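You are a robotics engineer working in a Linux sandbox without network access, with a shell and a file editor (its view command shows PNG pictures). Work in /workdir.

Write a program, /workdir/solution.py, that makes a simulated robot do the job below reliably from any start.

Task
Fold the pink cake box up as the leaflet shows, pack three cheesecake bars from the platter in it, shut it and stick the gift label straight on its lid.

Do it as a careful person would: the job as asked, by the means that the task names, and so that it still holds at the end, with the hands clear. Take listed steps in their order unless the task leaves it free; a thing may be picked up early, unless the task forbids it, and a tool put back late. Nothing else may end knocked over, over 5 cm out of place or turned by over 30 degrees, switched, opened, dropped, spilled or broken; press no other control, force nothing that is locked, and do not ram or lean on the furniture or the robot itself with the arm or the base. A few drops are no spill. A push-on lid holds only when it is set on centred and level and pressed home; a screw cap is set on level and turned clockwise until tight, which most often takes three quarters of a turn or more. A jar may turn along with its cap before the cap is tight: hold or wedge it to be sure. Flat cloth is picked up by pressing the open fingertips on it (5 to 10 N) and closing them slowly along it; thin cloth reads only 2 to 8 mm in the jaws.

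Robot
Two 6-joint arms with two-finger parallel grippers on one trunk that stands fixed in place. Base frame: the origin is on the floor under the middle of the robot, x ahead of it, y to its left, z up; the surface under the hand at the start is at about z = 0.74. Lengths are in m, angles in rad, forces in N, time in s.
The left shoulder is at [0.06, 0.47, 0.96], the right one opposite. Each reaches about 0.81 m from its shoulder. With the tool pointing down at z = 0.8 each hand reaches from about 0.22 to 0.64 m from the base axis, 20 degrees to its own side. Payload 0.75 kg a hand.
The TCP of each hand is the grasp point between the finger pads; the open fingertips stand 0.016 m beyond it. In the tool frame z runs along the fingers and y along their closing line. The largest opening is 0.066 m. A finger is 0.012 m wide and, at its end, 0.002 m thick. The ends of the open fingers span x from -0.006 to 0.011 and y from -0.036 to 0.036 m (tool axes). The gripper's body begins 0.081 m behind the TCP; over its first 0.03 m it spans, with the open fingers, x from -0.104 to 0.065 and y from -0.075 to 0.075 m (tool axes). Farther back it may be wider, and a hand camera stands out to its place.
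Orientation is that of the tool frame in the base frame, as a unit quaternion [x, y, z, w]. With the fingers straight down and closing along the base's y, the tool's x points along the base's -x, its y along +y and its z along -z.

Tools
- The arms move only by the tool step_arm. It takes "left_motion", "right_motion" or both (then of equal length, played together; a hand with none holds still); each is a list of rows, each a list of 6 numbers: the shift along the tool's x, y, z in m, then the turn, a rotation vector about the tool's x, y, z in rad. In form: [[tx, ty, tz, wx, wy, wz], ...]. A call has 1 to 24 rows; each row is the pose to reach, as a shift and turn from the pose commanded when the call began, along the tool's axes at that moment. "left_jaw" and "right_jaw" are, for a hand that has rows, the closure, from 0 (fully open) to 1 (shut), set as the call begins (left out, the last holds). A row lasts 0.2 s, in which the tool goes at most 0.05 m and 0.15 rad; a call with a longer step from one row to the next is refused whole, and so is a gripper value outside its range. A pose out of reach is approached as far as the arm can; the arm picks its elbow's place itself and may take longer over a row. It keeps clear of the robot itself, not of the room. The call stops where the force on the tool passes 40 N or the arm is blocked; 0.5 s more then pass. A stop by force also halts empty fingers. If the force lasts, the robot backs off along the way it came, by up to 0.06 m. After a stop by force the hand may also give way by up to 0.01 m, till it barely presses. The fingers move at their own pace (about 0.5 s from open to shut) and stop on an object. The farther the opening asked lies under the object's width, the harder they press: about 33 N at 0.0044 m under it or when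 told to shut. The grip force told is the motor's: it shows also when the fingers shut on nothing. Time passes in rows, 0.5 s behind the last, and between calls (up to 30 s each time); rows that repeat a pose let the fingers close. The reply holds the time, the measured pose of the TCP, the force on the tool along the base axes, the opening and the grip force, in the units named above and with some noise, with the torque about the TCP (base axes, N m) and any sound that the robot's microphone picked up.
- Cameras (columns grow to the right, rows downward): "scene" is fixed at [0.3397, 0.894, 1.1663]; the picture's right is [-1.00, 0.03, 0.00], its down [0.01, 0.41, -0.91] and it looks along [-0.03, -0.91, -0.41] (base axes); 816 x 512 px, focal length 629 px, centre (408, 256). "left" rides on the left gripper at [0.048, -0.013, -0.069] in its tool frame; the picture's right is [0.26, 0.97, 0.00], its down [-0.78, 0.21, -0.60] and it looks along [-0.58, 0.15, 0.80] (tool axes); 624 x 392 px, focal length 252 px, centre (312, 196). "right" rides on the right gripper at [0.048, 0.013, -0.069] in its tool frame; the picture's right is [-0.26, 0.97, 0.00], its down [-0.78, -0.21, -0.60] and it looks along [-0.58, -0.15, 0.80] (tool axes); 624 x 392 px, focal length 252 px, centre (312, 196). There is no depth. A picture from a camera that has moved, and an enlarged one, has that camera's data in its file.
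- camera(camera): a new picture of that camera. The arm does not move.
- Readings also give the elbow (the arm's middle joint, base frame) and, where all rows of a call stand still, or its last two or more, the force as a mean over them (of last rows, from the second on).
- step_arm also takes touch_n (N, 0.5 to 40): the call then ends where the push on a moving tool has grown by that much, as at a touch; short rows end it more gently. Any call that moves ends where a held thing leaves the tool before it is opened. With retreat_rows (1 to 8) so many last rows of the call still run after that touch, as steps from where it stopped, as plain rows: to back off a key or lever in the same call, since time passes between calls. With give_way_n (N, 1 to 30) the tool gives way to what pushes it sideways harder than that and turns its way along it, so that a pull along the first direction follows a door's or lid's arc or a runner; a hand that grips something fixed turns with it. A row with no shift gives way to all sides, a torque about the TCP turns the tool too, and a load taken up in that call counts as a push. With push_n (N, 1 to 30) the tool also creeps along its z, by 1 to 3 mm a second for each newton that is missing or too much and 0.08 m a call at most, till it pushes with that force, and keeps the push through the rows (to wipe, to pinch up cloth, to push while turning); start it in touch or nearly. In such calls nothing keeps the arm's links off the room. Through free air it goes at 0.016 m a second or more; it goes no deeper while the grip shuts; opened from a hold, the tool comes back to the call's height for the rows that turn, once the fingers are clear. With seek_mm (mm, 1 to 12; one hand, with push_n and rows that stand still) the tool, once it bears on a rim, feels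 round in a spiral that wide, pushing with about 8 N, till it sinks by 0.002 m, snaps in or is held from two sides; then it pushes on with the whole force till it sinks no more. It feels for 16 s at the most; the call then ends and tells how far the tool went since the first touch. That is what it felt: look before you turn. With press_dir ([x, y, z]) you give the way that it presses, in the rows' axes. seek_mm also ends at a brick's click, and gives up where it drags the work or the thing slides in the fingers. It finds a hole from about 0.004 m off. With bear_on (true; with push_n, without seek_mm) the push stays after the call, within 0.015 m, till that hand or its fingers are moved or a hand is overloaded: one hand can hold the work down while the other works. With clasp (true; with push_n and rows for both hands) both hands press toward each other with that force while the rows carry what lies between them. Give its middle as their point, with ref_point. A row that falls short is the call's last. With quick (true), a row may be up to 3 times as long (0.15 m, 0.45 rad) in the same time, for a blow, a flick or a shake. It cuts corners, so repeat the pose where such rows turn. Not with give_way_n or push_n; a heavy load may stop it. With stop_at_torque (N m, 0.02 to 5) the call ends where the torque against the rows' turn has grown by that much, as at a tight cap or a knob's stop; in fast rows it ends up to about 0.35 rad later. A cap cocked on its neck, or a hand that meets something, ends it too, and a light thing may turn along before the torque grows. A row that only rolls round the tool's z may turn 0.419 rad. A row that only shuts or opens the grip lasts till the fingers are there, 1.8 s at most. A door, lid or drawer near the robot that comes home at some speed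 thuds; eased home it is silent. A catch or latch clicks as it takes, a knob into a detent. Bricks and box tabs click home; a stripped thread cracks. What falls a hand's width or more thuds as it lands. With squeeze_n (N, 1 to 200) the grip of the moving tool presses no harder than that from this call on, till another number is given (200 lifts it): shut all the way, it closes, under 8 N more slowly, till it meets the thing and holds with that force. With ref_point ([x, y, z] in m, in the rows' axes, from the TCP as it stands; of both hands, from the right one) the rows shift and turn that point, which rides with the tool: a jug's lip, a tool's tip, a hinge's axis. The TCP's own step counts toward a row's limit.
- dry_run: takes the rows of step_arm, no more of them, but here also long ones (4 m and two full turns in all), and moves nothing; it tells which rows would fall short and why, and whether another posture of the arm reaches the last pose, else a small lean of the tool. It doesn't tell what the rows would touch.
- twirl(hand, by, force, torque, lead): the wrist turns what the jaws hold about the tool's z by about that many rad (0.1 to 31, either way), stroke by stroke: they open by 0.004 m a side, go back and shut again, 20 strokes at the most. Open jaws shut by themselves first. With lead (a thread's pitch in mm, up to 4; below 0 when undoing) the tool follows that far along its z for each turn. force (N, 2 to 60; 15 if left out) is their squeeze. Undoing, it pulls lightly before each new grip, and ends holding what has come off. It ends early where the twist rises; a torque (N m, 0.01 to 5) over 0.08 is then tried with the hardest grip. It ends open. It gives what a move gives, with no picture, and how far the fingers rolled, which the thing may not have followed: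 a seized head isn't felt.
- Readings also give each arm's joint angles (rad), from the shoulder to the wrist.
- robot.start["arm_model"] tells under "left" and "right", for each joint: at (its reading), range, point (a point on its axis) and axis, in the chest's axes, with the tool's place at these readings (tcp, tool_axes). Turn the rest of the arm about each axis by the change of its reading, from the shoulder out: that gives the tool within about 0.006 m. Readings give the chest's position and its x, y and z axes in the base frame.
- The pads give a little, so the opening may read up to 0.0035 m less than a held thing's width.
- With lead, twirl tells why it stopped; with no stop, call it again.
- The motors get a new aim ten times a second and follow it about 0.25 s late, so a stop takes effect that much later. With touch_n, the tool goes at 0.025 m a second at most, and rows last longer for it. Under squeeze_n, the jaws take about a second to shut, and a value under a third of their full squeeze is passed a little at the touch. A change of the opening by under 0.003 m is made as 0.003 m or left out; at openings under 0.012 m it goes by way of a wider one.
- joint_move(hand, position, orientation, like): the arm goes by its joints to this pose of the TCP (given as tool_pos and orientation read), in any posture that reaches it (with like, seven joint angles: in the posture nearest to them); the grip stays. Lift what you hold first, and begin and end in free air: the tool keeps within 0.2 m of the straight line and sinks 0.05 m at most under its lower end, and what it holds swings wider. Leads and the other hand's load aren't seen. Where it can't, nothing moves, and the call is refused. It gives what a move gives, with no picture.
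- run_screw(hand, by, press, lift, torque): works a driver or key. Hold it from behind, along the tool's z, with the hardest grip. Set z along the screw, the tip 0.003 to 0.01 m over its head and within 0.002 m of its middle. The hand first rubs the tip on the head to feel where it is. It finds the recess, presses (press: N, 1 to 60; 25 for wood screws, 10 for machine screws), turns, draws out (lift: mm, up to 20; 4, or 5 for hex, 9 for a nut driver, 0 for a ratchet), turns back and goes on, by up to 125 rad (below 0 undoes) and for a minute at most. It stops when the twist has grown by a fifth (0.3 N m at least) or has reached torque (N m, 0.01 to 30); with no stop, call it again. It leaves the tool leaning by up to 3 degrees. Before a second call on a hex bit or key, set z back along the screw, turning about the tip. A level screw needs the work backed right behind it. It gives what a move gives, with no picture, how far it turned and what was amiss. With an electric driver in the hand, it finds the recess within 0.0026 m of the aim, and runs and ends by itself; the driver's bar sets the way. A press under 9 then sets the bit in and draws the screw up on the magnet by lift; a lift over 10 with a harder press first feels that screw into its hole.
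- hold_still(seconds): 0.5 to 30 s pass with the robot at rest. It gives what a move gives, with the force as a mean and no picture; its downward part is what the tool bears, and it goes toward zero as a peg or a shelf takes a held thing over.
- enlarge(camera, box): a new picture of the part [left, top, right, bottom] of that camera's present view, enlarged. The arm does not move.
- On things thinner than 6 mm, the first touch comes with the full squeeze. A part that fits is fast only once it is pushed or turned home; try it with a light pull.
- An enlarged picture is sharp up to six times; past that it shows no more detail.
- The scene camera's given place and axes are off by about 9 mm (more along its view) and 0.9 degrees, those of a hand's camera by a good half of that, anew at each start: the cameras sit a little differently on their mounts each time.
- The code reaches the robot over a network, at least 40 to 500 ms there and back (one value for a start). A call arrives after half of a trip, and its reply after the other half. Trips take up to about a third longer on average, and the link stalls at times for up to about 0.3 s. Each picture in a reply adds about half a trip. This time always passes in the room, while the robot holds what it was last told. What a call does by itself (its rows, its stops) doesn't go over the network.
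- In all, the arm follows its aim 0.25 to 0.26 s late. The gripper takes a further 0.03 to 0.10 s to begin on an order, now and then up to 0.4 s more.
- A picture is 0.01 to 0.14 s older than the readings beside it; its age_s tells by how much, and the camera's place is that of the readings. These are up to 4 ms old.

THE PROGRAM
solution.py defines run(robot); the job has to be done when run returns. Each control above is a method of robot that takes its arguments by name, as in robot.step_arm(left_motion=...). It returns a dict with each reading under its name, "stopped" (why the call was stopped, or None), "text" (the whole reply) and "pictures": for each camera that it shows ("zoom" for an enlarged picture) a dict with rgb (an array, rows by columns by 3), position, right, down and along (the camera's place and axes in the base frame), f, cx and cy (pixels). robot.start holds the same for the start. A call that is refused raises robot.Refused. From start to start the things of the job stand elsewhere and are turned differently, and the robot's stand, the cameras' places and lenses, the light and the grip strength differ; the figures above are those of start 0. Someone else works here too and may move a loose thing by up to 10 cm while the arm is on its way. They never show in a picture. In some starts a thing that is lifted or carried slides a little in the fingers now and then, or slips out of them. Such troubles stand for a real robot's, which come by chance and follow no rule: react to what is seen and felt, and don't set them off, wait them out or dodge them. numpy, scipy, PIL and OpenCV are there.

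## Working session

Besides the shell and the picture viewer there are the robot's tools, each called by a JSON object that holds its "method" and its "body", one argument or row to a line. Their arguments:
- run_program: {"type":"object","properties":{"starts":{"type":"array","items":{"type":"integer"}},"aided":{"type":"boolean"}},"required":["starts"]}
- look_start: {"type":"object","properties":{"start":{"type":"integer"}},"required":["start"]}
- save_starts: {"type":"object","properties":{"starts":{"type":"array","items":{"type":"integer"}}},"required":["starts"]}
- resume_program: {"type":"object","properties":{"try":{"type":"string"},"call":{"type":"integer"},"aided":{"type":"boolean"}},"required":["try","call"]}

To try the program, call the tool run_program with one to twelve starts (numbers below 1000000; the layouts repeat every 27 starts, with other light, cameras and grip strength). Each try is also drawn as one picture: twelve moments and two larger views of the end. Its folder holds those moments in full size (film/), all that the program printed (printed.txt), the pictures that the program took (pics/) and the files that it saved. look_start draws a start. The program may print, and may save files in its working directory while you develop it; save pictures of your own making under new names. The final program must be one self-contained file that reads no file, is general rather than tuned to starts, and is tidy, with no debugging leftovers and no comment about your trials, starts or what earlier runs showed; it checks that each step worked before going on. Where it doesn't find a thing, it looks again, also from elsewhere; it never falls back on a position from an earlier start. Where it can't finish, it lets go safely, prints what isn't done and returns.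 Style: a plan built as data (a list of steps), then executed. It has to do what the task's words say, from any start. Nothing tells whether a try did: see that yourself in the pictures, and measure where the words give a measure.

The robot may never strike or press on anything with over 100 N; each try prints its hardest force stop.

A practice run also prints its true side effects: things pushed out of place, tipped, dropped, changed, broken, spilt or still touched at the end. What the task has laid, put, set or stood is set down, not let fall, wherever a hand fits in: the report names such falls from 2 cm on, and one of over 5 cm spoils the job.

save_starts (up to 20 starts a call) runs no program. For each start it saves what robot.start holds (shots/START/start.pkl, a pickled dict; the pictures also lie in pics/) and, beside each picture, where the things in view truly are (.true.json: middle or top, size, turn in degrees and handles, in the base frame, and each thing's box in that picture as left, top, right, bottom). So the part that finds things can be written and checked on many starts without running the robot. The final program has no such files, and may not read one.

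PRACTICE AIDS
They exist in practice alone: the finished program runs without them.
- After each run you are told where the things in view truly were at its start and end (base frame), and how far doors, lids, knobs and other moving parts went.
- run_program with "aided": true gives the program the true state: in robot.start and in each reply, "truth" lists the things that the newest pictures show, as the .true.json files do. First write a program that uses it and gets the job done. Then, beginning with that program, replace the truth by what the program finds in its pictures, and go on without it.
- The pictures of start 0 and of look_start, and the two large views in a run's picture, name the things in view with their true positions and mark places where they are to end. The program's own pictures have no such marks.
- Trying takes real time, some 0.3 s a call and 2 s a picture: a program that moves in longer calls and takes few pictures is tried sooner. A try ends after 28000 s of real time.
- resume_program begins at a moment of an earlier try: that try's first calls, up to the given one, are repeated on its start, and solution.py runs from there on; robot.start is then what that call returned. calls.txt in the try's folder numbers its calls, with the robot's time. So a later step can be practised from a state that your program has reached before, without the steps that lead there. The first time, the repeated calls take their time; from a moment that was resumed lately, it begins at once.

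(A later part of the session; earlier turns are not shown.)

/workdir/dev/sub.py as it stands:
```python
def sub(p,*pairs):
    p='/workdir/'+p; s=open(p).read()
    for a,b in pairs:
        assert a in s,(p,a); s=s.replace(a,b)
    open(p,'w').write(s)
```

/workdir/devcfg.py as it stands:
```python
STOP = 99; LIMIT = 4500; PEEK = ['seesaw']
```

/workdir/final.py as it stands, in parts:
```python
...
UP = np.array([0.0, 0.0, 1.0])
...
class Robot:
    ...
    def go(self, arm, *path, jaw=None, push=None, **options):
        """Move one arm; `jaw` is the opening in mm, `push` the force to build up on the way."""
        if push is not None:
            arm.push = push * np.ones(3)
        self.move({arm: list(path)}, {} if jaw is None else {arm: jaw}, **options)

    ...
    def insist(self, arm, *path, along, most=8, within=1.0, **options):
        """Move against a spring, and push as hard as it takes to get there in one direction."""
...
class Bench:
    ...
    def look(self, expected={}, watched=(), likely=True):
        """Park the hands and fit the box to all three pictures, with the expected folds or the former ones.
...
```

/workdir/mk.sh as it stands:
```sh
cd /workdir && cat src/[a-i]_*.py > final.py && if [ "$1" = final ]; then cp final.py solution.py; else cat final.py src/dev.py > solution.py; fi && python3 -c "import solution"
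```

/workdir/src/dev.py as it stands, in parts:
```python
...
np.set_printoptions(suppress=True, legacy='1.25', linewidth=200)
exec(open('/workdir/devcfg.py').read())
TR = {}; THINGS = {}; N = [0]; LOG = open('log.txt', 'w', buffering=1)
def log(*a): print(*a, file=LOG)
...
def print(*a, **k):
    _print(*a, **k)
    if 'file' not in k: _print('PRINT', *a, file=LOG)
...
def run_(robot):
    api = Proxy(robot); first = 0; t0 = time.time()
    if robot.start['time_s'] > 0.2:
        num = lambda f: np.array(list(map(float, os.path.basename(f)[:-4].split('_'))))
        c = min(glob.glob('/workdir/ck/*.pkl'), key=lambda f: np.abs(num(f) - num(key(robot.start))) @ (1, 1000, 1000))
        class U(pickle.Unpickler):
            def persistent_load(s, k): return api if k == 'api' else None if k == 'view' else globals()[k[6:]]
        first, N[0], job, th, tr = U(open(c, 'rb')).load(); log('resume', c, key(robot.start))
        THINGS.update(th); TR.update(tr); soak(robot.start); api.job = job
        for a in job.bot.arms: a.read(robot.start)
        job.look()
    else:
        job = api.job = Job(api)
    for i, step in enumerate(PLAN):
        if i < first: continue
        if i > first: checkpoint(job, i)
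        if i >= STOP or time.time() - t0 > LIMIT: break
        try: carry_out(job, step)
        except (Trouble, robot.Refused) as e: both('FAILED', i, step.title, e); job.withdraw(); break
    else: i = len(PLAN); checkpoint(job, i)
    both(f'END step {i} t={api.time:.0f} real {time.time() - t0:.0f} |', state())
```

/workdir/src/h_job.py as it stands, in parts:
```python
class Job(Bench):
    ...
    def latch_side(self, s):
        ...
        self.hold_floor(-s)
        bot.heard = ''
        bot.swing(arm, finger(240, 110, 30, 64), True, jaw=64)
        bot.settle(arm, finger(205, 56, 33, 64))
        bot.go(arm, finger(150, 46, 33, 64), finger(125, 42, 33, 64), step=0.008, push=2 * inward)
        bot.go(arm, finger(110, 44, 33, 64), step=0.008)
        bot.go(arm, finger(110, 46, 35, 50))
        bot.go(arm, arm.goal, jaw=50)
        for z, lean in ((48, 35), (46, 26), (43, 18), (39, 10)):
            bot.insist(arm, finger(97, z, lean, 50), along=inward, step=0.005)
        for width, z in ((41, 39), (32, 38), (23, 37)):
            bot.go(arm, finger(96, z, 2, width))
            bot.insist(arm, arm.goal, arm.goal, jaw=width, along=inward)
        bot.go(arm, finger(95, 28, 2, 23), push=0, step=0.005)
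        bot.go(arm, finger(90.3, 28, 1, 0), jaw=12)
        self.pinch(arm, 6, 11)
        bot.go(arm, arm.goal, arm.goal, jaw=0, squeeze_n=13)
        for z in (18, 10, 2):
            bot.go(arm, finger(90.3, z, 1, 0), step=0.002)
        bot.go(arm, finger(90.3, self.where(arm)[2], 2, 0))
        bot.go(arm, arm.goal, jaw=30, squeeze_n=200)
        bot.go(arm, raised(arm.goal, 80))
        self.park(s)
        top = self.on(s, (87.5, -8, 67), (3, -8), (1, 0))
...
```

```bash
cd /workdir && for s in 3 8; do echo "--- $s"; awk '/next 12:/{p=1} p&&/^LOOK/{exit} p' runs/077_start$s/log.txt | grep "latch_side" | grep -v "hold\|park\|hover\|let_go" | sed 's/<carry_out:[0-9]*//; s/step latch_side://' | cut -c1-120; done; grep -n "def latch_side" solution.py
```

```text
--- 3
  508 1313 L[-283.8  -31.6  234.1] F[0 0 0] w66.0
  509 join latch_side:1313
  510 join latch_side:1313
  511 join latch_side:1313
  512 join latch_side:1313
  513 join latch_side:1313
  514 join latch_side:1313
  515 1313 L[-212.5  -19.9  128.3] F[-1 -1 -1] w66.0
  516 1314 L[-177.4  -17.7   75.7] F[-2 -1  1] w66.0
  517 1314 L[-175.7  -18.    75.2] F[-1 -1  1] w66.0
  518 1314 L[-176.1  -19.8   74.1] F[ 0  1 -1] w66.0
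  519 1315 L[-98.4 -26.2  60.8] F[-2 -1  2] w66.0
  520 1316 L[-83.8 -26.1  63. ] F[-2 -1  2] w66.0
  521 1317 L[-89.  -26.6  63.5] F[1 1 0] w66.0
  522 1318 L[-89.4 -26.2  63.9] F[ 1  1 -1] w50.1
  523 1320 L[-78.6 -24.6  63.9] F[-3 -1  1] w50.1
  524 1320 L[-78.2 -24.6  64. ] F[-4 -1  0] w50.1
  525 1320 L[-76.8 -25.2  64.5] F[-3  0  1] w50.1
  526 1320 L[-72.5 -25.7  62.1] F[-4 -1  2] w50.1
  527 1320 L[-72.5 -25.8  61.8] F[-3  0  3] w50.1
  528 1320 L[-73.6 -25.9  60.1] F[-1 -1  0] w49.9
  529 1320 L[-72.3 -25.6  53.9] F[-2  0  2] w49.9
  530 1320 L[-72.1 -25.8  46.7] F[-2 -2  1] w49.9
  531 1322 L[-74.1 -26.   42.9] F[-1 -1  2] w50.1
  532 1323 L[-74.9 -26.1  42.7] F[-3 -1  2] w39.6
  533 1322 L[-77.8 -26.4  40.5] F[ 4  1 -2] w42.1
  534 1323 L[-79.4 -26.4  40.3] F[ 0  0 -2] w30.8
  535 1322 L[-81.3 -26.4  40.3] F[4 2 0] w30.4
  536 1323 L[-83.7 -26.1  40. ] F[0 1 1] w21.4
  537 1324 L[-84.1 -24.6  33.2] F[-2 -1  6] w21.4
  538 1325 L[-88.5 -24.1  31.5] F[4 1 2] w12.2
  539 step pinch:1101<latch_side:1326 L[-90.5 -24.5  31.3] F[5 1 1] w8.3
  540 1327 L[-90.5 -24.5  31.3] F[5 2 0] w8.5
  541 1329 L[-90.3 -24.4  31.1] F[-5 -3 19] w8.5
  542 1329 L[-90.1 -23.   23.3] F[-5 -2 17] w9.0
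  543 1329 L[-90.4 -21.8  14.7] F[-5 -1 17] w9.2
  544 1330 L[-90.6 -22.   14.2] F[7 3 1] w8.7
  545 1331 L[-92.  -23.8  14.3] F[ 3  2 -2] w29.9
  546 1332 L[-93.9 -23.2  94.1] F[0 0 0] w29.7
  561 1337 L[-84.9 -10.1  69.6] F[-2 -2  4] w0.0
  562 1337 L[-82.9 -10.   68.8] F[ 1 -1 16] w0.0
  563 1337 L[-82.7 -10.   68.5] F[ 4  0 24] w0.0
--- 8
  497 1313 L[-255.4  -54.5  237.1] F[ 0  0 -1] w66.1
  498 join latch_side:1313
  499 join latch_side:1313
  500 join latch_side:1313
  501 join latch_side:1313
  502 join latch_side:1313
  503 join latch_side:1313
  504 1313 L[-214.8  -15.9  131.2] F[-1 -1 -1] w66.1
  505 1314 L[-177.1  -14.4   77.1] F[-1 -2  0] w66.1
  506 1314 L[-175.3  -14.8   76.3] F[0 0 0] w66.1
  507 1314 L[-176.4  -20.    74.4] F[0 0 1] w66.1
  508 1315 L[-98.3 -26.1  59.2] F[-2 -2  2] w66.1
  509 1316 L[-83.1 -26.9  60.1] F[-3 -2  1] w66.1
  510 1317 L[-89.8 -25.9  59.5] F[ 2  1 -1] w66.1
  511 1318 L[-90.3 -26.1  59.7] F[ 2  1 -1] w50.2
  512 1320 L[-78.8 -25.5  60.5] F[-3 -2  1] w50.0
  513 1320 L[-78.1 -25.5  60.6] F[-3 -2  1] w50.2
  514 1320 L[-77.7 -25.5  60.7] F[-3 -1 -1] w50.2
  515 1320 L[-76.6 -25.7  61.3] F[-3  0 -1] w50.2
  516 1320 L[-72.  -27.1  58.5] F[-2 -1  1] w50.0
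  517 1320 L[-72.  -27.1  58.1] F[-1  0  2] w50.0
  518 1320 L[-72.5 -26.6  57.2] F[-1 -1  1] w50.0
  519 1320 L[-74.3 -26.9  56. ] F[-1 -1  1] w50.0
  520 1320 L[-74.8 -25.   50. ] F[-2 -1  1] w50.0
  521 1320 L[-75.  -24.8  49.8] F[-2 -1  1] w50.0
  522 1320 L[-74.1 -24.7  50.1] F[-2 -1  1] w50.2
  523 1320 L[-72.2 -24.8  44.5] F[-1  0  1] w50.0
  524 1322 L[-74.1 -24.7  41.7] F[-1  0  1] w50.0
  525 1323 L[-75.6 -24.9  41.4] F[-2 -1  2] w41.4
  526 1322 L[-78.4 -25.5  38.2] F[4 2 1] w41.8
  527 1323 L[-79.2 -26.   38.3] F[ 4  2 -1] w32.0
  528 1322 L[-81.8 -26.4  37. ] F[ 4  2 -1] w32.0
  529 1323 L[-84.3 -26.9  36.8] F[3 0 1] w24.3
  530 1324 L[-87.1 -26.   27.5] F[ 0 -1  3] w24.3
  531 1325 L[-87.1 -26.4  26.6] F[9 2 0] w13.3
  532 step pinch:1101<latch_side:1326 L[-89.2 -26.2  26.9] F[6 1 1] w8.5
  533 1327 L[-89.3 -26.2  26.9] F[6 0 0] w8.5
  534 1329 L[-89.3 -25.9  26.9] F[-1 -2 13] w8.5
  535 1329 L[-89.2 -25.7  26.8] F[-6 -6 24] w8.5
  536 1329 L[-89.  -25.3  25.7] F[-11  -9  33] w8.6
  537 1330 L[-89.2 -25.7  25.3] F[7 3 0] w8.6
  538 1331 L[-89.8 -26.3  25.5] F[0 0 0] w29.5
  539 1332 L[-97.  -23.2 100.9] F[ 0  0 -1] w29.5
  554 1337 L[-85.4  -7.6  69. ] F[-1  0  1] w0.0
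  555 1337 L[-85.   -7.6  67.3] F[ 0  0 14] w0.0
  556 1337 L[-85.2  -7.4  66.9] F[ 1  1 21] w0.0 heard: click, click
1307:    def latch_side(self, s):
```

```bash
cd /workdir && ls runs/077_start3/pics | sed -n '150,175p' | tr '\n' ' '; cat dev/looks.py; cat mont.py
```

```text
301_scene.png 302_left.json 302_left.png 303_right.json 303_right.png 307_left.json 307_left.png 308_scene.json 308_scene.png 331_scene.json 331_scene.png 332_left.json 332_left.png 333_right.json 333_right.png 336_left.json 336_left.png 337_scene.json 337_scene.png 373_scene.json 373_scene.png 374_left.json 374_left.png 375_right.json 375_right.png 379_right.json import sys, glob, json, pickle, re, os
sys.path.insert(0, '/workdir')
import numpy as np, cv2
from PIL import Image
import final as F
from final import *
START = pickle.load(open(sorted(glob.glob('/workdir/shots/*/start.pkl'))[0], 'rb'))
def picture(f):
    j = json.load(open(f[:-3] + 'json')); j['rgb'] = np.array(Image.open(f).convert('RGB')); return j
def picmap(run):
    pics = sorted((f for f in glob.glob(run + '/pics/*.png') if not os.path.basename(f).startswith('000')), key=lambda f: int(os.path.basename(f).split('_')[0]))
    calls = [(int(l.split()[0]), l.split()[2]) for l in open(run + '/log.txt') if re.match(r'  \d+ came', l)]
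    return calls, pics
def load(run, n):
    place, angles, folds, args, tr, b, cams, qs = pickle.load(open(f'{run}/look{n:04d}.pkl', 'rb'))[:8]
    calls, pics = picmap(run); m = {c: p for (c, _), p in zip(calls, pics)}
    views = []
    for i, name in enumerate(('scene', 'left', 'right')):
        arm = None if i == 0 else Arm(name, START)
        cam = Camera(name, arm); e, cam.white = cams[name]; cam.mount = e[:6]
        if arm: arm.offset = np.radians(e[6:])
        assert name in m[n - 2 + i], m[n - 2 + i]
        v = View(cam, picture(m[n - 2 + i]), qs[i - 1] if i else None); v.file = m[n - 2 + i]; views.append(v)
    return dict(box=Box(*place, angles), folds=folds, args=args, truth=tr, b=b, views=views)
def draw(view, box, colour=(0, 255, 0), im=None, k=2):
    if im is None: im = cv2.resize(np.array(Image.open(view.file).convert('RGB')), None, fx=k, fy=k, interpolation=cv2.INTER_CUBIC)
    if box is not None:
        for p in view.project(view.facing(box.edges())): cv2.circle(im, tuple(np.round((p + .5) * k - .5).astype(int)), 1, colour, -1)
    return im
def crop(view, box, im, k=2, size=(640, 520)):
    p = view.project(box.edges()[0]) * k; c = (p.min(0) + p.max(0)) / 2
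    x, y = np.clip(c - np.array(size) / 2, 0, np.array(im.shape[1::-1]) - size).astype(int)
    return im[y:y + size[1], x:x + size[0]]
if __name__ == '__main__':
    rows = []
    for n in sys.argv[2:]:
        d = load(sys.argv[1], int(n.rstrip('x')))
        rows.append(np.hstack([crop(v, d['box'], draw(v, None if n.endswith('x') else d['box'])) for v in d['views']]))
    Image.fromarray(np.vstack(rows)).save('/tmp/m.png')
import sys,glob
from PIL import Image,ImageDraw
# usage: mont.py cols width files...
cols=int(sys.argv[1]); w=int(sys.argv[2]); fs=sys.argv[3:]
ims=[Image.open(f).convert('RGB') for f in fs]
h=max(int(im.height*w/im.width) for im in ims)
rows=(len(ims)+cols-1)//cols
W=Image.new('RGB',(w*cols,h*rows))
for i,(f,im) in enumerate(zip(fs,ims)):
    im=im.resize((w,int(im.height*w/im.width)),Image.LANCZOS); ImageDraw.Draw(im).text((3,3),f.split('/')[-1],fill=(255,255,0))
    W.paste(im,(w*(i%cols),h*(i//cols)))
W.save('/tmp/m.png')
```

```bash
cd /workdir && grep "== call" runs/077_start3/log.txt | tail -2; grep "== call" runs/077_start8/log.txt | tail -7;  grep "== call" runs/077_start10/log.txt | tail -12; python3 - <<'EOF'
import sys; sys.path.insert(0,'/workdir/dev')
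from sub import sub
sub('src/dev.py',("        job.look()\n","        job.look(); exec(HOOK, globals(), {'job': job})\n"))
EOF
echo "STOP = 13; LIMIT = 4500; PEEK = ['latch_side']; HOOK = 'global TRIES; TRIES = 1'" > devcfg.py; sh mk.sh; rm -f log.txt; sed -n 1,200p src/exp.py | grep -n "def \|#" | head -50
```

```text
== call 430 t=688 next 11:crease the left wall | F=87 B=86 LFE=79 LBE=82 LI=22 RFE=80 RBE=81 RI=22 | 0.352 -0.002 -93 tilt 0
== call 497 t=813 next 12:latch the left wall | F=81 B=81 LFE=79 LBE=82 LO=44 LT=42 LI=24 RFE=79 RBE=81 RI=22 | 0.337 -0.030 -87 tilt 0
== call 445 t=858 next 11:crease the left wall | F=86 B=86 LFE=81 LBE=81 LI=23 RFE=78 RBE=82 RI=22 | 0.363 0.002 -88 tilt 0
== call 486 t=947 next 12:latch the left wall | F=83 B=82 LFE=81 LBE=82 LO=44 LT=47 LI=22 RFE=78 RBE=82 RI=22 | 0.361 0.001 -88 tilt 0
== call 568 t=1087 next 13:crease the right wall | F=88 B=88 LFE=90 LBE=90 LO=90 LT=84 LI=96 RFE=78 RBE=82 RI=22 | 0.362 0.001 -88 tilt 0
== call 608 t=1174 next 14:latch the right wall | F=87 B=88 LFE=90 LBE=90 LO=90 LT=84 LI=96 RFE=83 RBE=84 RO=43 RT=42 RI=21 | 0.361 0.003 -88 tilt 0
== call 698 t=1322 next 15:pack the first bar | F=89 B=89 LFE=90 LBE=90 LO=90 LT=83 LI=96 RFE=90 RBE=90 RO=90 RT=87 RI=92 | 0.360 0.004 -88 tilt 0
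== call 726 t=1371 next 16:pack the second bar | F=89 B=90 LFE=90 LBE=90 LO=90 LT=83 LI=96 RFE=90 RBE=90 RO=90 RT=87 RI=92 | 0.358 0.002 -87 tilt 0
== call 756 t=1423 next 17:pack the third bar | F=89 B=90 LFE=90 LBE=90 LO=90 LT=83 LI=96 RFE=90 RBE=90 RO=90 RT=87 RI=92 | 0.358 0.002 -87 tilt 0
== call 668 t=1207 next 12:latch the left wall | F=82 B=80 LFE=81 LBE=81 LO=41 LT=47 LI=24 RFE=77 RBE=81 RI=22 | 0.353 -0.019 -91 tilt 0
== call 749 t=1331 next 13:crease the right wall | F=88 B=88 LFE=90 LBE=90 LO=90 LT=82 LI=98 RFE=77 RBE=81 RI=22 | 0.353 -0.019 -91 tilt 0
== call 787 t=1410 next 14:latch the right wall | F=88 B=88 LFE=90 LBE=90 LO=90 LT=82 LI=98 RFE=84 RBE=84 RO=46 RT=42 RI=21 | 0.350 -0.016 -92 tilt 0
== call 928 t=1625 next 15:pack the first bar | F=89 B=89 LFE=90 LBE=90 LO=90 LT=82 LI=98 RFE=90 RBE=85 RO=90 RT=87 RI=92 | 0.350 -0.015 -92 tilt 0
== call 957 t=1674 next 16:pack the second bar | F=89 B=89 LFE=90 LBE=90 LO=90 LT=82 LI=98 RFE=90 RBE=85 RO=90 RT=87 RI=92 | 0.350 -0.015 -92 tilt 0
== call 987 t=1724 next 17:pack the third bar | F=89 B=89 LFE=90 LBE=90 LO=90 LT=82 LI=98 RFE=90 RBE=85 RO=90 RT=87 RI=92 | 0.350 -0.015 -92 tilt 0
== call 1027 t=1789 next 18:fold the tuck | F=89 B=89 LFE=90 LBE=90 LO=90 LT=82 LI=98 RFE=90 RBE=90 RO=90 RT=87 RI=92 | 0.350 -0.014 -92 tilt 0
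== call 1065 t=1852 next 19:turn the left wing | F=90 B=89 T=61 LFE=90 LBE=90 LO=90 LT=82 LI=98 RFE=90 RBE=90 RO=90 RT=87 RI=92 | 0.350 -0.014 -92 tilt 0
== call 1103 t=1921 next 20:turn the right wing | F=90 B=89 T=61 LFE=90 LBE=90 LW=61 LO=90 LT=82 LI=98 RFE=90 RBE=90 RO=90 RT=91 RI=88 | 0.352 -0.015 -93 tilt 0
== call 1143 t=1990 next 21:fold the left wing | F=90 B=90 T=61 LFE=90 LBE=90 LW=56 LO=90 LT=82 LI=98 RFE=90 RBE=90 RW=63 RO=90 RT=91 RI=88 | 0.353 -0.015 -93 tilt 0
== call 1190 t=2063 next 22:fold the right wing | F=90 B=90 T=58 LFE=90 LBE=90 LW=84 LO=90 LT=81 LI=98 RFE=90 RBE=90 RW=62 RO=90 RT=91 RI=89 | 0.352 -0.015 -93 tilt 0
== call 1233 t=2131 next 23:shut the lid | F=89 B=90 T=58 LFE=90 LBE=90 LW=80 LO=90 LT=81 LI=98 RFE=90 RBE=90 RW=85 RO=90 RT=91 RI=89 | 0.350 -0.013 -93 tilt 0
4:    def __init__(self, api):
7:    def setup(self):
13:    def locate(self):
16:    def way(self, *v):
19:    def at(self, tip, lean=(0, 0), mount=(0, -1), local=TIP):
23:    def where(self, arm, local=TIP):
26:    def hold(self, arm, x, y, lean, mount=(0, -1), force=18, high=90, z=3):
36:    def let_go(self, arm, rise=80):
40:    def shift(self, x, y, yaw):
57:    def rock(self, arm, hinge, out, length, mount, top=50, press=22, squeeze=12, gap=4, tilt=-2.0, then=None):
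61:        def A(inner, width, a):
66:        def W():
85:    def show(self, arm, lo=TIP):
89:    def peek(self, arm, cam='scene'):
93:    def back_ear(self, s, e, a=90, tilt=0, back=0, up=0, rho=17, r=36, phi=36):
99:    def seesaw(self):
112:    def back_wall(self):
132:    def fold_back_ear(self, s):
149:    def front2(self):
152:    def hands(self, s):
156:    def on(self, s, tip, lean=(0, 0), mount=(0, -1), inner=0):
160:    def park(self, s):
163:    def side_rock(self, s, top=45):
167:    def front_push(self):
178:    def fold_front_ear(self, s):
191:    def see(self, s):
195:    def lift_side(self, s):
```

View /workdir/runs/077_start8/film.png

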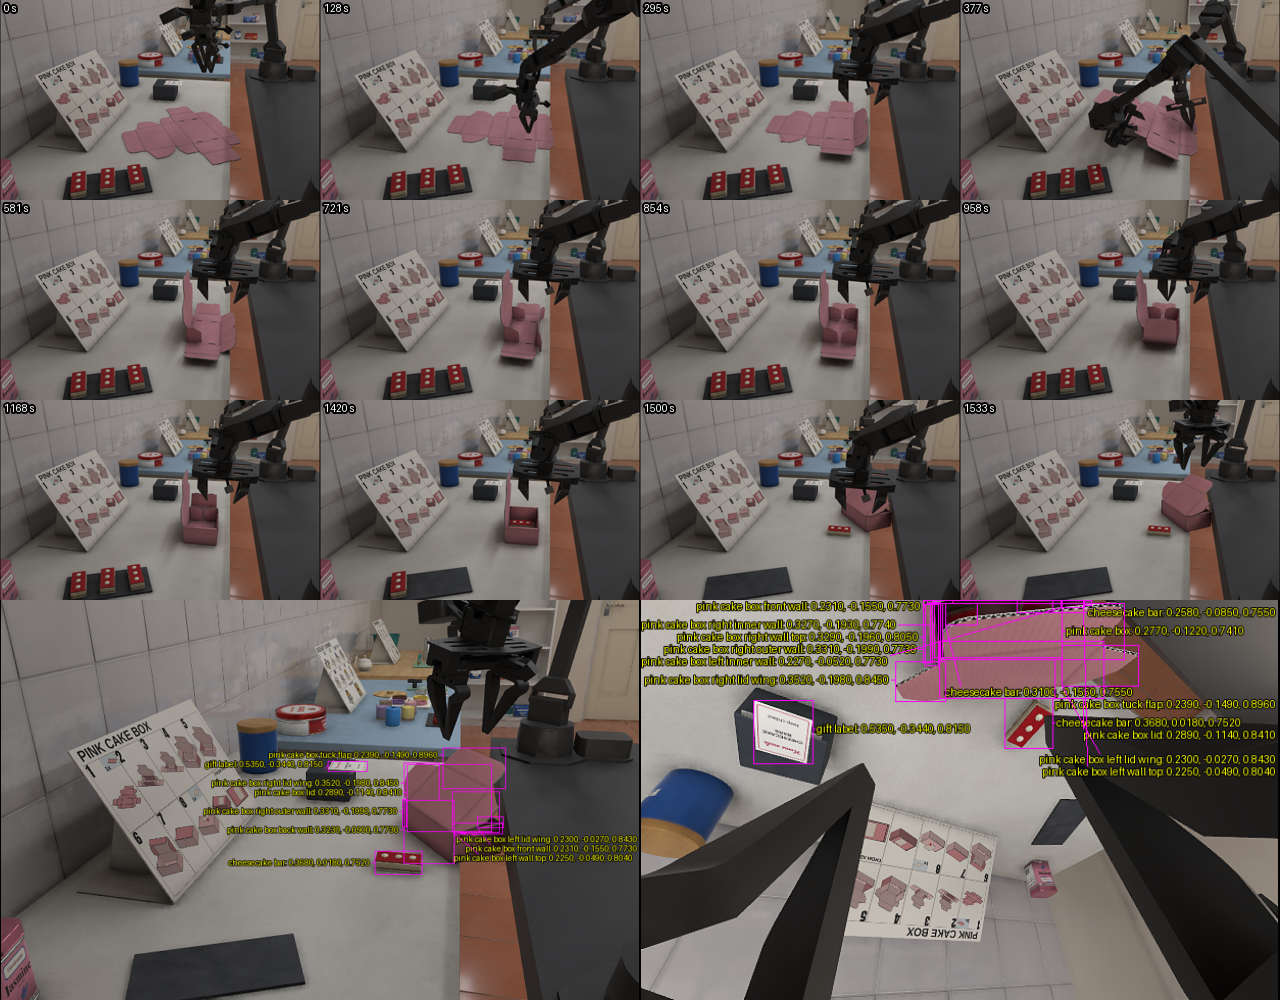

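```bash
cd /workdir && awk '/next 17:/{p=1} p' runs/077_start8/log.txt | sed 's/<carry_out:[0-9]*//; s/step //' | cut -c1-200 | head -52; grep BARS runs/077_start8/log.txt | cut -c1-250
```

```text
== call 756 t=1423 next 17:pack the third bar | F=89 B=90 LFE=90 LBE=90 LO=90 LT=83 LI=96 RFE=90 RBE=90 RO=90 RT=87 RI=92 | 0.358 0.002 -87 tilt 0
  757 hover:1030<make_way:1405 L[  2.7 -10.3 103. ] F[-2 -2 -1] w0.0
  758 came glance:1023<hover:1031 left
  759 came glance:1023<hover:1031 scene
  760 hover:1032<make_way:1405 L[ 2.8 -9.2 44.5] F[0 1 1] w0.0
  761 hover:1032<make_way:1405 L[ 1.9 -8.7 42.3] F[ 0 -1  1] w0.0
  762 hover:1032<make_way:1405 L[ -0.1 -10.   40.2] F[ 0 -1  1] w0.0
  763 make_way:1406<pack:1365 L[ 0.6 -9.9 12.6] F[-1  0  1] w0.0
  764 make_way:1408<pack:1365 L[ 0.9 -9.4 12.5] F[-1  0  1] w14.9
  765 make_way:1408<pack:1365 L[ 1.  -8.7 12. ] F[0 1 1] w25.9
  766 make_way:1408<pack:1365 L[ 0.9 -8.4 11.7] F[0 0 1] w36.0
  767 make_way:1409<pack:1365 L[-120.4  -32.3  122.7] F[ 3  2 -1] w36.0
  768 seek_bars:984<pack:1366 L[-448.2   92.9  361.7] F[ 0 -2 -1] w0.0
  769 came seek_bars:985<pack:1366 left
BARS [(array([0.661, 0.393]), 118)] [([0.367, 0.047, 0.755], -9.0), ([0.371, -0.045, 0.755], 13.0), ([0.658, 0.396, 0.758], 118.0)]
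  770 pack:1367 L[-438.    95.5  365.4] F[0 2 1] w66.1
  771 pack:1367 L[-384.   316.1  102.9] F[ 0 -4  0] w66.1
  772 pack:1368 L[-383.4  318.4   94.2] F[-1  0  1] w66.1
  773 pack:1368 L[-383.4  317.1   88.3] F[-1 -2  1] w66.1
  774 pack:1368 L[-383.   318.2   88.9] F[-1 -5  0] w66.1
  775 came find_again:1397<pack:1369 left
AGAIN (array([0.6602, 0.3918, 0.771 ]), 117.5) [0.6609 0.3927 0.771 ] 117.5
  776 pack:1371 L[-383.7  321.    55.5] F[0 0 1] w66.1
  777 pack:1371 L[-382.4  319.4   50.8] F[ 0 -1  0] w66.1
  778 pack:1371 L[-381.9  315.6   46.3] F[ 0 -2  0] w66.1
  779 pack:1372 L[-382.   317.7   14.2] F[ 0 -4  1] w66.1
  780 pack:1373 L[-381.2  317.6   11.2] F[0 0 2] w38.3
  781 pack:1376 L[-381.4  316.5   22.3] F[ 0  1 -2] w38.3
  782 pack:1381 L[-381.4  317.8   49.3] F[-1  1 -1] w38.3
  783 pack:1382 L[-263.4  141.1   51.7] F[ 3  4 -3] w38.3
  784 pack:1382 L[-188.2   -7.    54.5] F[ 2  2 -2] w38.3
  785 pack:1384 L[-149.2   -7.3   89.4] F[-2 -1  0] w38.3
  786 pack:1385 L[ 0.7 -5.5 90.3] F[-2 -2  1] w38.3
  787 pack:1386 L[  9.1 -10.6  58.4] F[-1 -3  8] w38.3
  788 pack:1386 L[ 10.2 -12.2  57.5] F[ 0 -7 12] w38.3
  789 pack:1386 L[ 10.  -13.2  57. ] F[ -1 -10  15] w38.3
  790 pack:1387 L[ 4.2 -4.9 27.2] F[ -7 -14  24] w38.3
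  791 pack:1392 L[-6.  -3.6  0.9] F[ 0 -6 16] w45.9
  792 pack:1393 L[-135.3  -27.   100.8] F[ 2  0 -1] w46.3
  793 park:945<look:1007 L[-265.7  -44.4  213.5] F[ 1  2 -1] w66.1
  794 came look:1008 scene
  795 came look:1008 left
  796 came look:1008 right
  797 park:945<look:1007 R[332.3   3.6 327.4] F[ 0 -3  0] w66.1
  798 park:945<look:1007 L[-343.5   44.7  310.7] F[ 0 -2  0] w66.1
  799 came look:1008 scene
  800 came look:1008 left
  801 came look:1008 right
  802 park:945<look:1007 R[ 224.3 -111.5  342.9] F[-1  2  2] w66.1
  803 park:945<look:1007 L[-243.5  -74.5  325.6] F[0 1 1] w66.1
  804 came look:1008 scene
  805 came look:1008 left
BARS [(array([0.59 , 0.361]), 112), (array([0.661, 0.393]), 118), (array([0.519, 0.329]), 117)] [([0.658, 0.396, 0.758], 118.0), ([0.516, 0.332, 0.758], 117.0), ([0.587, 0.364, 0.758], 113.0)]
BARS [(array([0.59 , 0.361]), 112), (array([0.661, 0.393]), 118), (array([0.519, 0.329]), 118)] [([0.658, 0.396, 0.758], 118.0), ([0.516, 0.332, 0.758], 117.0), ([0.587, 0.364, 0.758], 113.0)]
BARS [(array([0.59 , 0.361]), 112), (array([0.661, 0.393]), 118)] [([0.366, 0.03, 0.755], 2.0), ([0.658, 0.396, 0.758], 118.0), ([0.587, 0.364, 0.758], 113.0)]
BARS [(array([0.661, 0.393]), 118)] [([0.367, 0.047, 0.755], -9.0), ([0.371, -0.045, 0.755], 13.0), ([0.658, 0.396, 0.758], 118.0)]
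```

{"method": "resume_program", "body": {
  "try": "077_start3",
  "call": 497,
  "aided": true
}}

```text
start 3: the program ran to its end; ended at 936 s after 142 calls; force stops 0; side effects: none; picture: runs/078_start3/film.png
truly, at the start (base frame, m): pink cake box middle [0.36, -0.051, 0.741], turned -117.0 degrees; cheesecake bar middle [0.347, 0.299, 0.758], turned 162.0 degrees; pink cake box inside top [0.363, -0.053, 0.743], turned -117.0 degrees; cheesecake bar middle [0.4, 0.446, 0.758], turned 163.0 degrees; cheesecake bar middle [0.373, 0.372, 0.758], turned 158.0 degrees; gift label middle [0.426, -0.352, 0.815], turned -114.0 degrees; pink cake box front wall middle [0.282, -0.011, 0.741], turned to 0.0 degrees (shut 90.0, open 0.0); pink cake box back wall middle [0.438, -0.091, 0.741], turned to -0.0 degrees (shut 90.0, open 0.0); pink cake box right outer wall middle [0.303, -0.162, 0.741], turned to -0.0 degrees (shut 90.0, open 0.0); pink cake box right front ear middle [0.23, -0.114, 0.741], turned to -0.0 degrees (shut 90.0, open 0.0); pink cake box right back ear middle [0.384, -0.193, 0.741], turned to 0.0 degrees (shut 90.0, open 0.0); pink cake box right wall top middle [0.287, -0.193, 0.741], turned to 0.0 degrees (shut 90.0, open 0.0); pink cake box left outer wall middle [0.417, 0.06, 0.741], turned to -0.0 degrees (shut 90.0, open 0.0); pink cake box left front ear middle [0.335, 0.091, 0.741], turned to -0.0 degrees (shut 90.0, open 0.0); pink cake box left back ear middle [0.489, 0.012, 0.741], turned to 0.0 degrees (shut 90.0, open 0.0); pink cake box right inner wall middle [0.271, -0.224, 0.741], turned to 0.0 degrees (shut 90.0, open 0.0)
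truly, at the end (base frame, m): pink cake box middle [0.337, -0.029, 0.741], turned -87.0 degrees; cheesecake bar middle [0.347, 0.299, 0.758], turned 162.0 degrees; pink cake box inside top [0.341, -0.029, 0.743], turned -87.0 degrees; cheesecake bar middle [0.4, 0.446, 0.758], turned 163.0 degrees; cheesecake bar middle [0.373, 0.372, 0.758], turned 158.0 degrees; gift label middle [0.426, -0.352, 0.815], turned -114.0 degrees; pink cake box right lid wing middle [0.414, -0.13, 0.859], turned to 0.0 degrees (shut 90.0, open 0.0); pink cake box right inner wall middle [0.347, -0.22, 0.755], turned to 22.0 degrees (shut 90.0, open 0.0); pink cake box left lid wing middle [0.404, 0.08, 0.859], turned to 0.1 degrees (shut 90.0, open 0.0); pink cake box left wall top middle [0.33, 0.104, 0.794], turned to 38.6 degrees (shut 90.0, open 0.0); pink cake box right front ear middle [0.306, -0.125, 0.775], turned to 79.3 degrees (shut 90.0, open 0.0); pink cake box left inner wall middle [0.332, 0.075, 0.81], turned to 66.5 degrees (shut 90.0, open 0.0); pink cake box right wall top middle [0.345, -0.188, 0.742], turned to 1.0 degrees (shut 90.0, open 0.0); pink cake box right back ear middle [0.378, -0.121, 0.775], turned to 80.6 degrees (shut 90.0, open 0.0); pink cake box tuck flap middle [0.42, -0.025, 0.94], turned to -0.0 degrees (shut 90.0, open 0.0); pink cake box right outer wall middle [0.343, -0.154, 0.742], turned to 0.6 degrees (shut 90.0, open 0.0)
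truly, parts that move: pink cake box front wall turns from 90 (shut) to 0 (open) degrees: 0 at the start, 0 to 149.9 on the way, 82.5 at the end; pink cake box back wall turns from 90 (shut) to 0 (open) degrees: -0 at the start, -0.9 to 147.4 on the way, 82.5 at the end; pink cake box right outer wall turns from 90 (shut) to 0 (open) degrees: -0 at the start, -0.2 to 1.1 on the way, 0.6 at the end; pink cake box right front ear turns from 90 (shut) to 0 (open) degrees: -0 at the start, -34 to 134.8 on the way, 79.3 at the end; pink cake box right back ear turns from 90 (shut) to 0 (open) degrees: 0 at the start, -26.1 to 138.2 on the way, 80.6 at the end; pink cake box right wall top turns from 90 (shut) to 0 (open) degrees: 0 at the start, -0.8 to 1.5 on the way, 1 at the end; pink cake box left outer wall turns from 90 (shut) to 0 (open) degrees: -0 at the start, -0.2 to 90.9 on the way, 55 at the end; pink cake box left front ear turns from 90 (shut) to 0 (open) degrees: -0 at the start, -15.9 to 134 on the way, 80.7 at the end
FAILED 12 latch the left wall it did not work in 1 tries
END step 12 t=936 real 297 | F=82 B=82 LFE=81 LBE=82 LO=55 LT=39 LI=66 RFE=79 RBE=81 RI=22 | 0.337 -0.029 -87 tilt 0
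```

```bash
cd /workdir && cat > tr.sh <<'EOF'
# usage: tr.sh RUN pattern keys   (trace with peeks)
awk -v pat="$2" '/^  [0-9]+ /{ if (keep) print line; keep = ($0 ~ pat); line = $0; next } /^       /{ if (keep) line = line " ||" $0; next } { if (keep) print line; keep = 0; print }' runs/$1/log.txt | sed 's/<carry_out:[0-9]*//; s/ step / /' | python3 -c "
import sys,re
keys='$3'.split()
for l in sys.stdin:
    l=l.rstrip()
    if '||' in l:
        a,b=l.split('||',1); l=a+'|| '+' '.join(w for w in b.split() if w.split('=')[0] in keys)
    print(re.sub(r' +',' ',l)[:210])"
EOF
sh tr.sh 078_start3 "step (pinch:[0-9]+<)?latch_side" "LO LT LI F B LFE LBE"
```

```text
resume /workdir/ck/813.40_0.2905_0.2899.pkl /workdir/ck/813.40_0.2903_0.2900.pkl
LOOK 500 3844/0.93 cpu 0.4 err [ 4.6 -1.2 -0.1] LFE+5 RFE+8 || F=81 B=81 LFE=79 LBE=82 LO=44 LT=42 LI=24
LIFT right 1.6
 510 latch_side:1313 L[-283.9 -31.8 234. ] F[0 0 0] w66.0 || F=81 B=81 LFE=79 LBE=82 LO=44 LT=42 LI=24
 518 latch_side:1313 L[-211.3 -19.7 128.6] F[-2 0 1] w66.0 || F=81 B=81 LFE=79 LBE=82 LO=44 LT=42 LI=24
 520 latch_side:1314 L[-176.2 -19.2 75.7] F[-1 -1 0] w66.0 || F=81 B=81 LFE=79 LBE=82 LO=44 LT=42 LI=24
 522 latch_side:1314 L[-174.5 -20. 74.5] F[ 0 -1 0] w66.0 || F=81 B=81 LFE=79 LBE=82 LO=44 LT=42 LI=24
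 524 latch_side:1314 L[-174.3 -21. 74.4] F[2 0 0] w66.0 || F=81 B=81 LFE=79 LBE=82 LO=44 LT=42 LI=24
 526 latch_side:1315 L[-102.4 -21.8 59.7] F[-3 -1 1] w66.0 || F=80 B=80 LFE=84 LBE=84 LO=69 LT=54 LI=42
 528 latch_side:1316 L[-87. -22.1 61.1] F[-2 0 1] w66.0 || F=80 B=80 LFE=84 LBE=84 LO=69 LT=55 LI=44
 530 latch_side:1317 L[-92.2 -23.4 61.4] F[2 1 0] w66.0 || F=80 B=80 LFE=82 LBE=82 LO=61 LT=56 LI=46
 532 latch_side:1318 L[-92.8 -23.1 62. ] F[ 0 0 -1] w50.1 || F=80 B=80 LFE=84 LBE=84 LO=69 LT=54 LI=45
 534 latch_side:1320 L[-81. -21.6 63.5] F[-3 -1 2] w50.1 || F=80 B=80 LFE=88 LBE=88 LO=82 LT=48 LI=39
 536 latch_side:1320 L[-79.7 -21.6 63.5] F[-4 -1 -1] w50.1 || F=80 B=80 LFE=88 LBE=88 LO=84 LT=47 LI=38
 538 latch_side:1320 L[-77.2 -22.8 65. ] F[-3 0 -1] w50.1 || F=80 B=80 LFE=89 LBE=89 LO=87 LT=44 LI=35
 540 latch_side:1320 L[-72.3 -24.1 62.1] F[-3 0 2] w50.1 || F=80 B=80 LFE=91 LBE=92 LO=90 LT=47 LI=39
 542 latch_side:1320 L[-72.1 -24.2 61.9] F[-3 -1 3] w50.1 || F=80 B=80 LFE=91 LBE=92 LO=90 LT=47 LI=39
 544 latch_side:1320 L[-73.5 -24.1 61.2] F[-2 -2 2] w49.9 || F=80 B=80 LFE=89 LBE=89 LO=89 LT=49 LI=40
 546 latch_side:1320 L[-73.5 -24.1 61.2] F[-2 0 2] w50.1 || F=80 B=80 LFE=89 LBE=89 LO=89 LT=49 LI=40
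 548 latch_side:1320 L[-73.6 -23.2 54.1] F[-2 -1 0] w49.9 || F=80 B=80 LFE=89 LBE=89 LO=87 LT=58 LI=46
 550 latch_side:1320 L[-73.9 -22.8 47.2] F[-2 -2 1] w49.9 || F=80 B=80 LFE=89 LBE=89 LO=87 LT=64 LI=52
 552 latch_side:1320 L[-72.8 -22.5 46.9] F[-3 -1 2] w50.1 || F=80 B=80 LFE=89 LBE=89 LO=87 LT=64 LI=52
 554 latch_side:1322 L[-74. -23.6 43.7] F[-2 0 2] w50.1 || F=80 B=80 LFE=89 LBE=89 LO=86 LT=67 LI=57
 556 latch_side:1323 L[-74.5 -23.7 43.7] F[-3 -1 3] w39.6 || F=81 B=80 LFE=94 LBE=95 LO=91 LT=64 LI=63
 558 latch_side:1323 L[-74.5 -23.7 43.6] F[-3 -1 4] w39.6 || F=81 B=80 LFE=94 LBE=95 LO=91 LT=64 LI=63
 560 latch_side:1323 L[-74.5 -23.7 43.6] F[-3 -1 2] w39.6 || F=81 B=80 LFE=94 LBE=95 LO=91 LT=64 LI=63
 562 latch_side:1323 L[-74.5 -23.6 43.5] F[-2 -1 3] w39.6 || F=81 B=80 LFE=94 LBE=95 LO=91 LT=65 LI=63
 564 latch_side:1322 L[-79.4 -23.4 39.6] F[ 4 1 -1] w42.3 || F=81 B=80 LFE=89 LBE=89 LO=88 LT=71 LI=64
 566 latch_side:1323 L[-81.1 -23.5 39.9] F[ 2 1 -2] w30.4 || F=81 B=80 LFE=89 LBE=89 LO=88 LT=69 LI=74
 568 latch_side:1323 L[-81. -23.5 40. ] F[ 1 1 -1] w30.4 || F=81 B=80 LFE=89 LBE=89 LO=88 LT=69 LI=74
 570 latch_side:1322 L[-82. -23.9 39.9] F[ 5 3 -1] w30.4 || F=81 B=80 LFE=89 LBE=89 LO=88 LT=69 LI=75
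 572 latch_side:1323 L[-84.7 -24. 39.9] F[3 1 1] w22.5 || F=81 B=80 LFE=89 LBE=89 LO=89 LT=69 LI=85
 574 latch_side:1324 L[-85.6 -24.2 31.2] F[ 1 -1 3] w22.1 || F=81 B=80 LFE=89 LBE=89 LO=89 LT=68 LI=95
 576 latch_side:1325 L[-89. -24.2 30. ] F[8 2 0] w13.6 || F=81 B=81 LFE=89 LBE=90 LO=90 LT=67 LI=106
 578 pinch:1101<latch_side:1326 L[-90.9 -24.2 29.6] F[ 6 1 -3] w8.3 || F=82 B=81 LFE=90 LBE=90 LO=90 LT=68 LI=112
 580 latch_side:1327 L[-90.9 -24.2 29.7] F[ 6 0 -2] w8.5 || F=82 B=82 LFE=90 LBE=90 LO=90 LT=67 LI=113
 582 latch_side:1329 L[-90.7 -24.1 29.7] F[-3 -3 16] w8.5 || F=82 B=82 LFE=90 LBE=90 LO=90 LT=66 LI=114
 584 latch_side:1329 L[-90.8 -22.7 21.4] F[-2 -2 16] w8.7 || F=82 B=82 LFE=90 LBE=90 LO=90 LT=67 LI=113
 586 latch_side:1329 L[-90.6 -21.8 13.9] F[-3 -2 17] w9.0 || F=82 B=82 LFE=90 LBE=90 LO=90 LT=68 LI=112
 588 latch_side:1330 L[-90.8 -21.8 13. ] F[8 1 1] w8.7 || F=82 B=82 LFE=90 LBE=90 LO=90 LT=68 LI=112
 590 latch_side:1331 L[-90.8 -21.7 13.1] F[0 0 0] w29.9 || F=82 B=82 LFE=89 LBE=89 LO=89 LT=65 LI=104
 592 latch_side:1332 L[-96.5 -20.4 93.2] F[ 0 0 -2] w29.7 || F=82 B=82 LFE=81 LBE=82 LO=51 LT=42 LI=66
 615 latch_side:1337 L[-85.7 -7.9 69.7] F[-2 -1 2] w0.0 || F=82 B=82 LFE=82 LBE=82 LO=53 LT=46 LI=71
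 617 latch_side:1337 L[-84.4 -7.8 69.1] F[ 1 0 13] w0.0 || F=82 B=82 LFE=85 LBE=84 LO=54 LT=41 LI=75
 619 latch_side:1337 L[-82.2 -7.7 68.3] F[ 6 1 23] w0.0 || F=82 B=82 LFE=89 LBE=88 LO=57 LT=35 LI=82
LOOK 637 3526/0.76 3512/0.83 cpu 2.2 err [ 4.5 -0.6 -0.1] LFE+9 LBE+8 LO+15 LT+51 LI+24 RFE+8 || F=82 B=82 LFE=81 LBE=82 LO=55 LT=39 LI=66
PRINT FAILED 12 latch the left wall it did not work in 1 tries
PRINT END 12 t=936 real 297 | F=82 B=82 LFE=81 LBE=82 LO=55 LT=39 LI=66 RFE=79 RBE=81 RI=22 | 0.337 -0.029 -87 tilt 0
```

```bash
cd /workdir && python3 - <<'EOF'
import sys; sys.path.insert(0,'/workdir/dev')
from sub import sub
sub('src/h_job.py',
("""        for z, lean in ((48, 35), (46, 26), (43, 18), (39, 10)):
            bot.insist(arm, finger(97, z, lean, 50), along=inward, step=0.005)
        for width, z in ((41, 39), (32, 38), (23, 37)):
            bot.go(arm, finger(96, z, 2, width))
            bot.insist(arm, arm.goal, arm.goal, jaw=width, along=inward)
        bot.go(arm, finger(95, 28, 2, 23), push=0, step=0.005)
        bot.go(arm, finger(90.3, 28, 1, 0), jaw=12)
""","""        for z, lean, width in ((48, 35, 50), (36, 42, 46), (29, 45, 41), (28, 45, 36)):
            bot.insist(arm, *[finger(97, z, lean, width)] * 2, jaw=width, along=inward, step=0.005, most=10)
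        bot.insist(arm, arm.goal, arm.goal, push=arm.push - 12 * UP, along=inward, most=12)
        for lean, width in ((36, 31), (26, 26), (15, 20), (5, 15)):
            bot.insist(arm, finger(96.5, 29, lean, width), jaw=width, along=inward, most=12)
        bot.go(arm, finger(90.3, 26, 1, 0), jaw=12, push=0)
"""))
EOF
sh mk.sh; rm -f log.txt
```

```text
(no output)
```

{"method": "resume_program", "body": {
  "try": "077_start3",
  "call": 497,
  "aided": true
}}

```text
start 3: the program ran to its end; ended at 944 s after 154 calls; force stops 0; side effects: none; picture: runs/079_start3/film.png
truly, at the start (base frame, m): pink cake box middle [0.36, -0.051, 0.741], turned -117.0 degrees; cheesecake bar middle [0.347, 0.299, 0.758], turned 162.0 degrees; pink cake box inside top [0.363, -0.053, 0.743], turned -117.0 degrees; cheesecake bar middle [0.4, 0.446, 0.758], turned 163.0 degrees; cheesecake bar middle [0.373, 0.372, 0.758], turned 158.0 degrees; gift label middle [0.426, -0.352, 0.815], turned -114.0 degrees; pink cake box front wall middle [0.282, -0.011, 0.741], turned to 0.0 degrees (shut 90.0, open 0.0); pink cake box back wall middle [0.438, -0.091, 0.741], turned to -0.0 degrees (shut 90.0, open 0.0); pink cake box right outer wall middle [0.303, -0.162, 0.741], turned to -0.0 degrees (shut 90.0, open 0.0); pink cake box right front ear middle [0.23, -0.114, 0.741], turned to -0.0 degrees (shut 90.0, open 0.0); pink cake box right back ear middle [0.384, -0.193, 0.741], turned to 0.0 degrees (shut 90.0, open 0.0); pink cake box right wall top middle [0.287, -0.193, 0.741], turned to 0.0 degrees (shut 90.0, open 0.0); pink cake box left outer wall middle [0.417, 0.06, 0.741], turned to -0.0 degrees (shut 90.0, open 0.0); pink cake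 box left front ear middle [0.335, 0.091, 0.741], turned to -0.0 degrees (shut 90.0, open 0.0); pink cake box left back ear middle [0.489, 0.012, 0.741], turned to 0.0 degrees (shut 90.0, open 0.0); pink cake box right inner wall middle [0.271, -0.224, 0.741], turned to 0.0 degrees (shut 90.0, open 0.0)
truly, at the end (base frame, m): pink cake box middle [0.337, -0.031, 0.741], turned -88.0 degrees; cheesecake bar middle [0.347, 0.299, 0.758], turned 162.0 degrees; pink cake box inside top [0.341, -0.031, 0.743], turned -88.0 degrees; cheesecake bar middle [0.4, 0.446, 0.758], turned 163.0 degrees; cheesecake bar middle [0.373, 0.372, 0.758], turned 158.0 degrees; gift label middle [0.426, -0.352, 0.815], turned -114.0 degrees; pink cake box right lid wing middle [0.414, -0.133, 0.859], turned to 0.0 degrees (shut 90.0, open 0.0); pink cake box right inner wall middle [0.345, -0.222, 0.754], turned to 22.0 degrees (shut 90.0, open 0.0); pink cake box left lid wing middle [0.405, 0.077, 0.859], turned to 0.1 degrees (shut 90.0, open 0.0); pink cake box right front ear middle [0.305, -0.127, 0.775], turned to 79.3 degrees (shut 90.0, open 0.0); pink cake box left wall top middle [0.332, 0.101, 0.794], turned to 39.4 degrees (shut 90.0, open 0.0); pink cake box left inner wall middle [0.333, 0.073, 0.809], turned to 67.6 degrees (shut 90.0, open 0.0); pink cake box right wall top middle [0.344, -0.191, 0.742], turned to 0.9 degrees (shut 90.0, open 0.0); pink cake box tuck flap middle [0.421, -0.028, 0.94], turned to -0.0 degrees (shut 90.0, open 0.0); pink cake box right back ear middle [0.377, -0.124, 0.775], turned to 80.6 degrees (shut 90.0, open 0.0); pink cake box right outer wall middle [0.342, -0.156, 0.742], turned to 0.5 degrees (shut 90.0, open 0.0)
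truly, parts that move: pink cake box front wall turns from 90 (shut) to 0 (open) degrees: 0 at the start, 0 to 82.4 on the way, 82.4 at the end; pink cake box back wall turns from 90 (shut) to 0 (open) degrees: -0 at the start, -0 to 82.3 on the way, 82.3 at the end; pink cake box right outer wall turns from 90 (shut) to 0 (open) degrees: -0 at the start, -0 to 0.8 on the way, 0.5 at the end; pink cake box right front ear turns from 90 (shut) to 0 (open) degrees: -0 at the start, -0 to 79.4 on the way, 79.3 at the end; pink cake box right back ear turns from 90 (shut) to 0 (open) degrees: 0 at the start, 0 to 80.7 on the way, 80.6 at the end; pink cake box right wall top turns from 90 (shut) to 0 (open) degrees: 0 at the start, 0 to 1.1 on the way, 0.9 at the end; pink cake box left outer wall turns from 90 (shut) to 0 (open) degrees: -0 at the start, -0 to 90.4 on the way, 55.8 at the end; pink cake box left front ear turns from 90 (shut) to 0 (open) degrees: -0 at the start, -0 to 90.8 on the way, 80.7 at the end
FAILED 12 latch the left wall it did not work in 1 tries
END step 12 t=944 real 288 | F=82 B=82 LFE=81 LBE=82 LO=56 LT=39 LI=68 RFE=79 RBE=81 RI=22 | 0.337 -0.031 -88 tilt 0
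```

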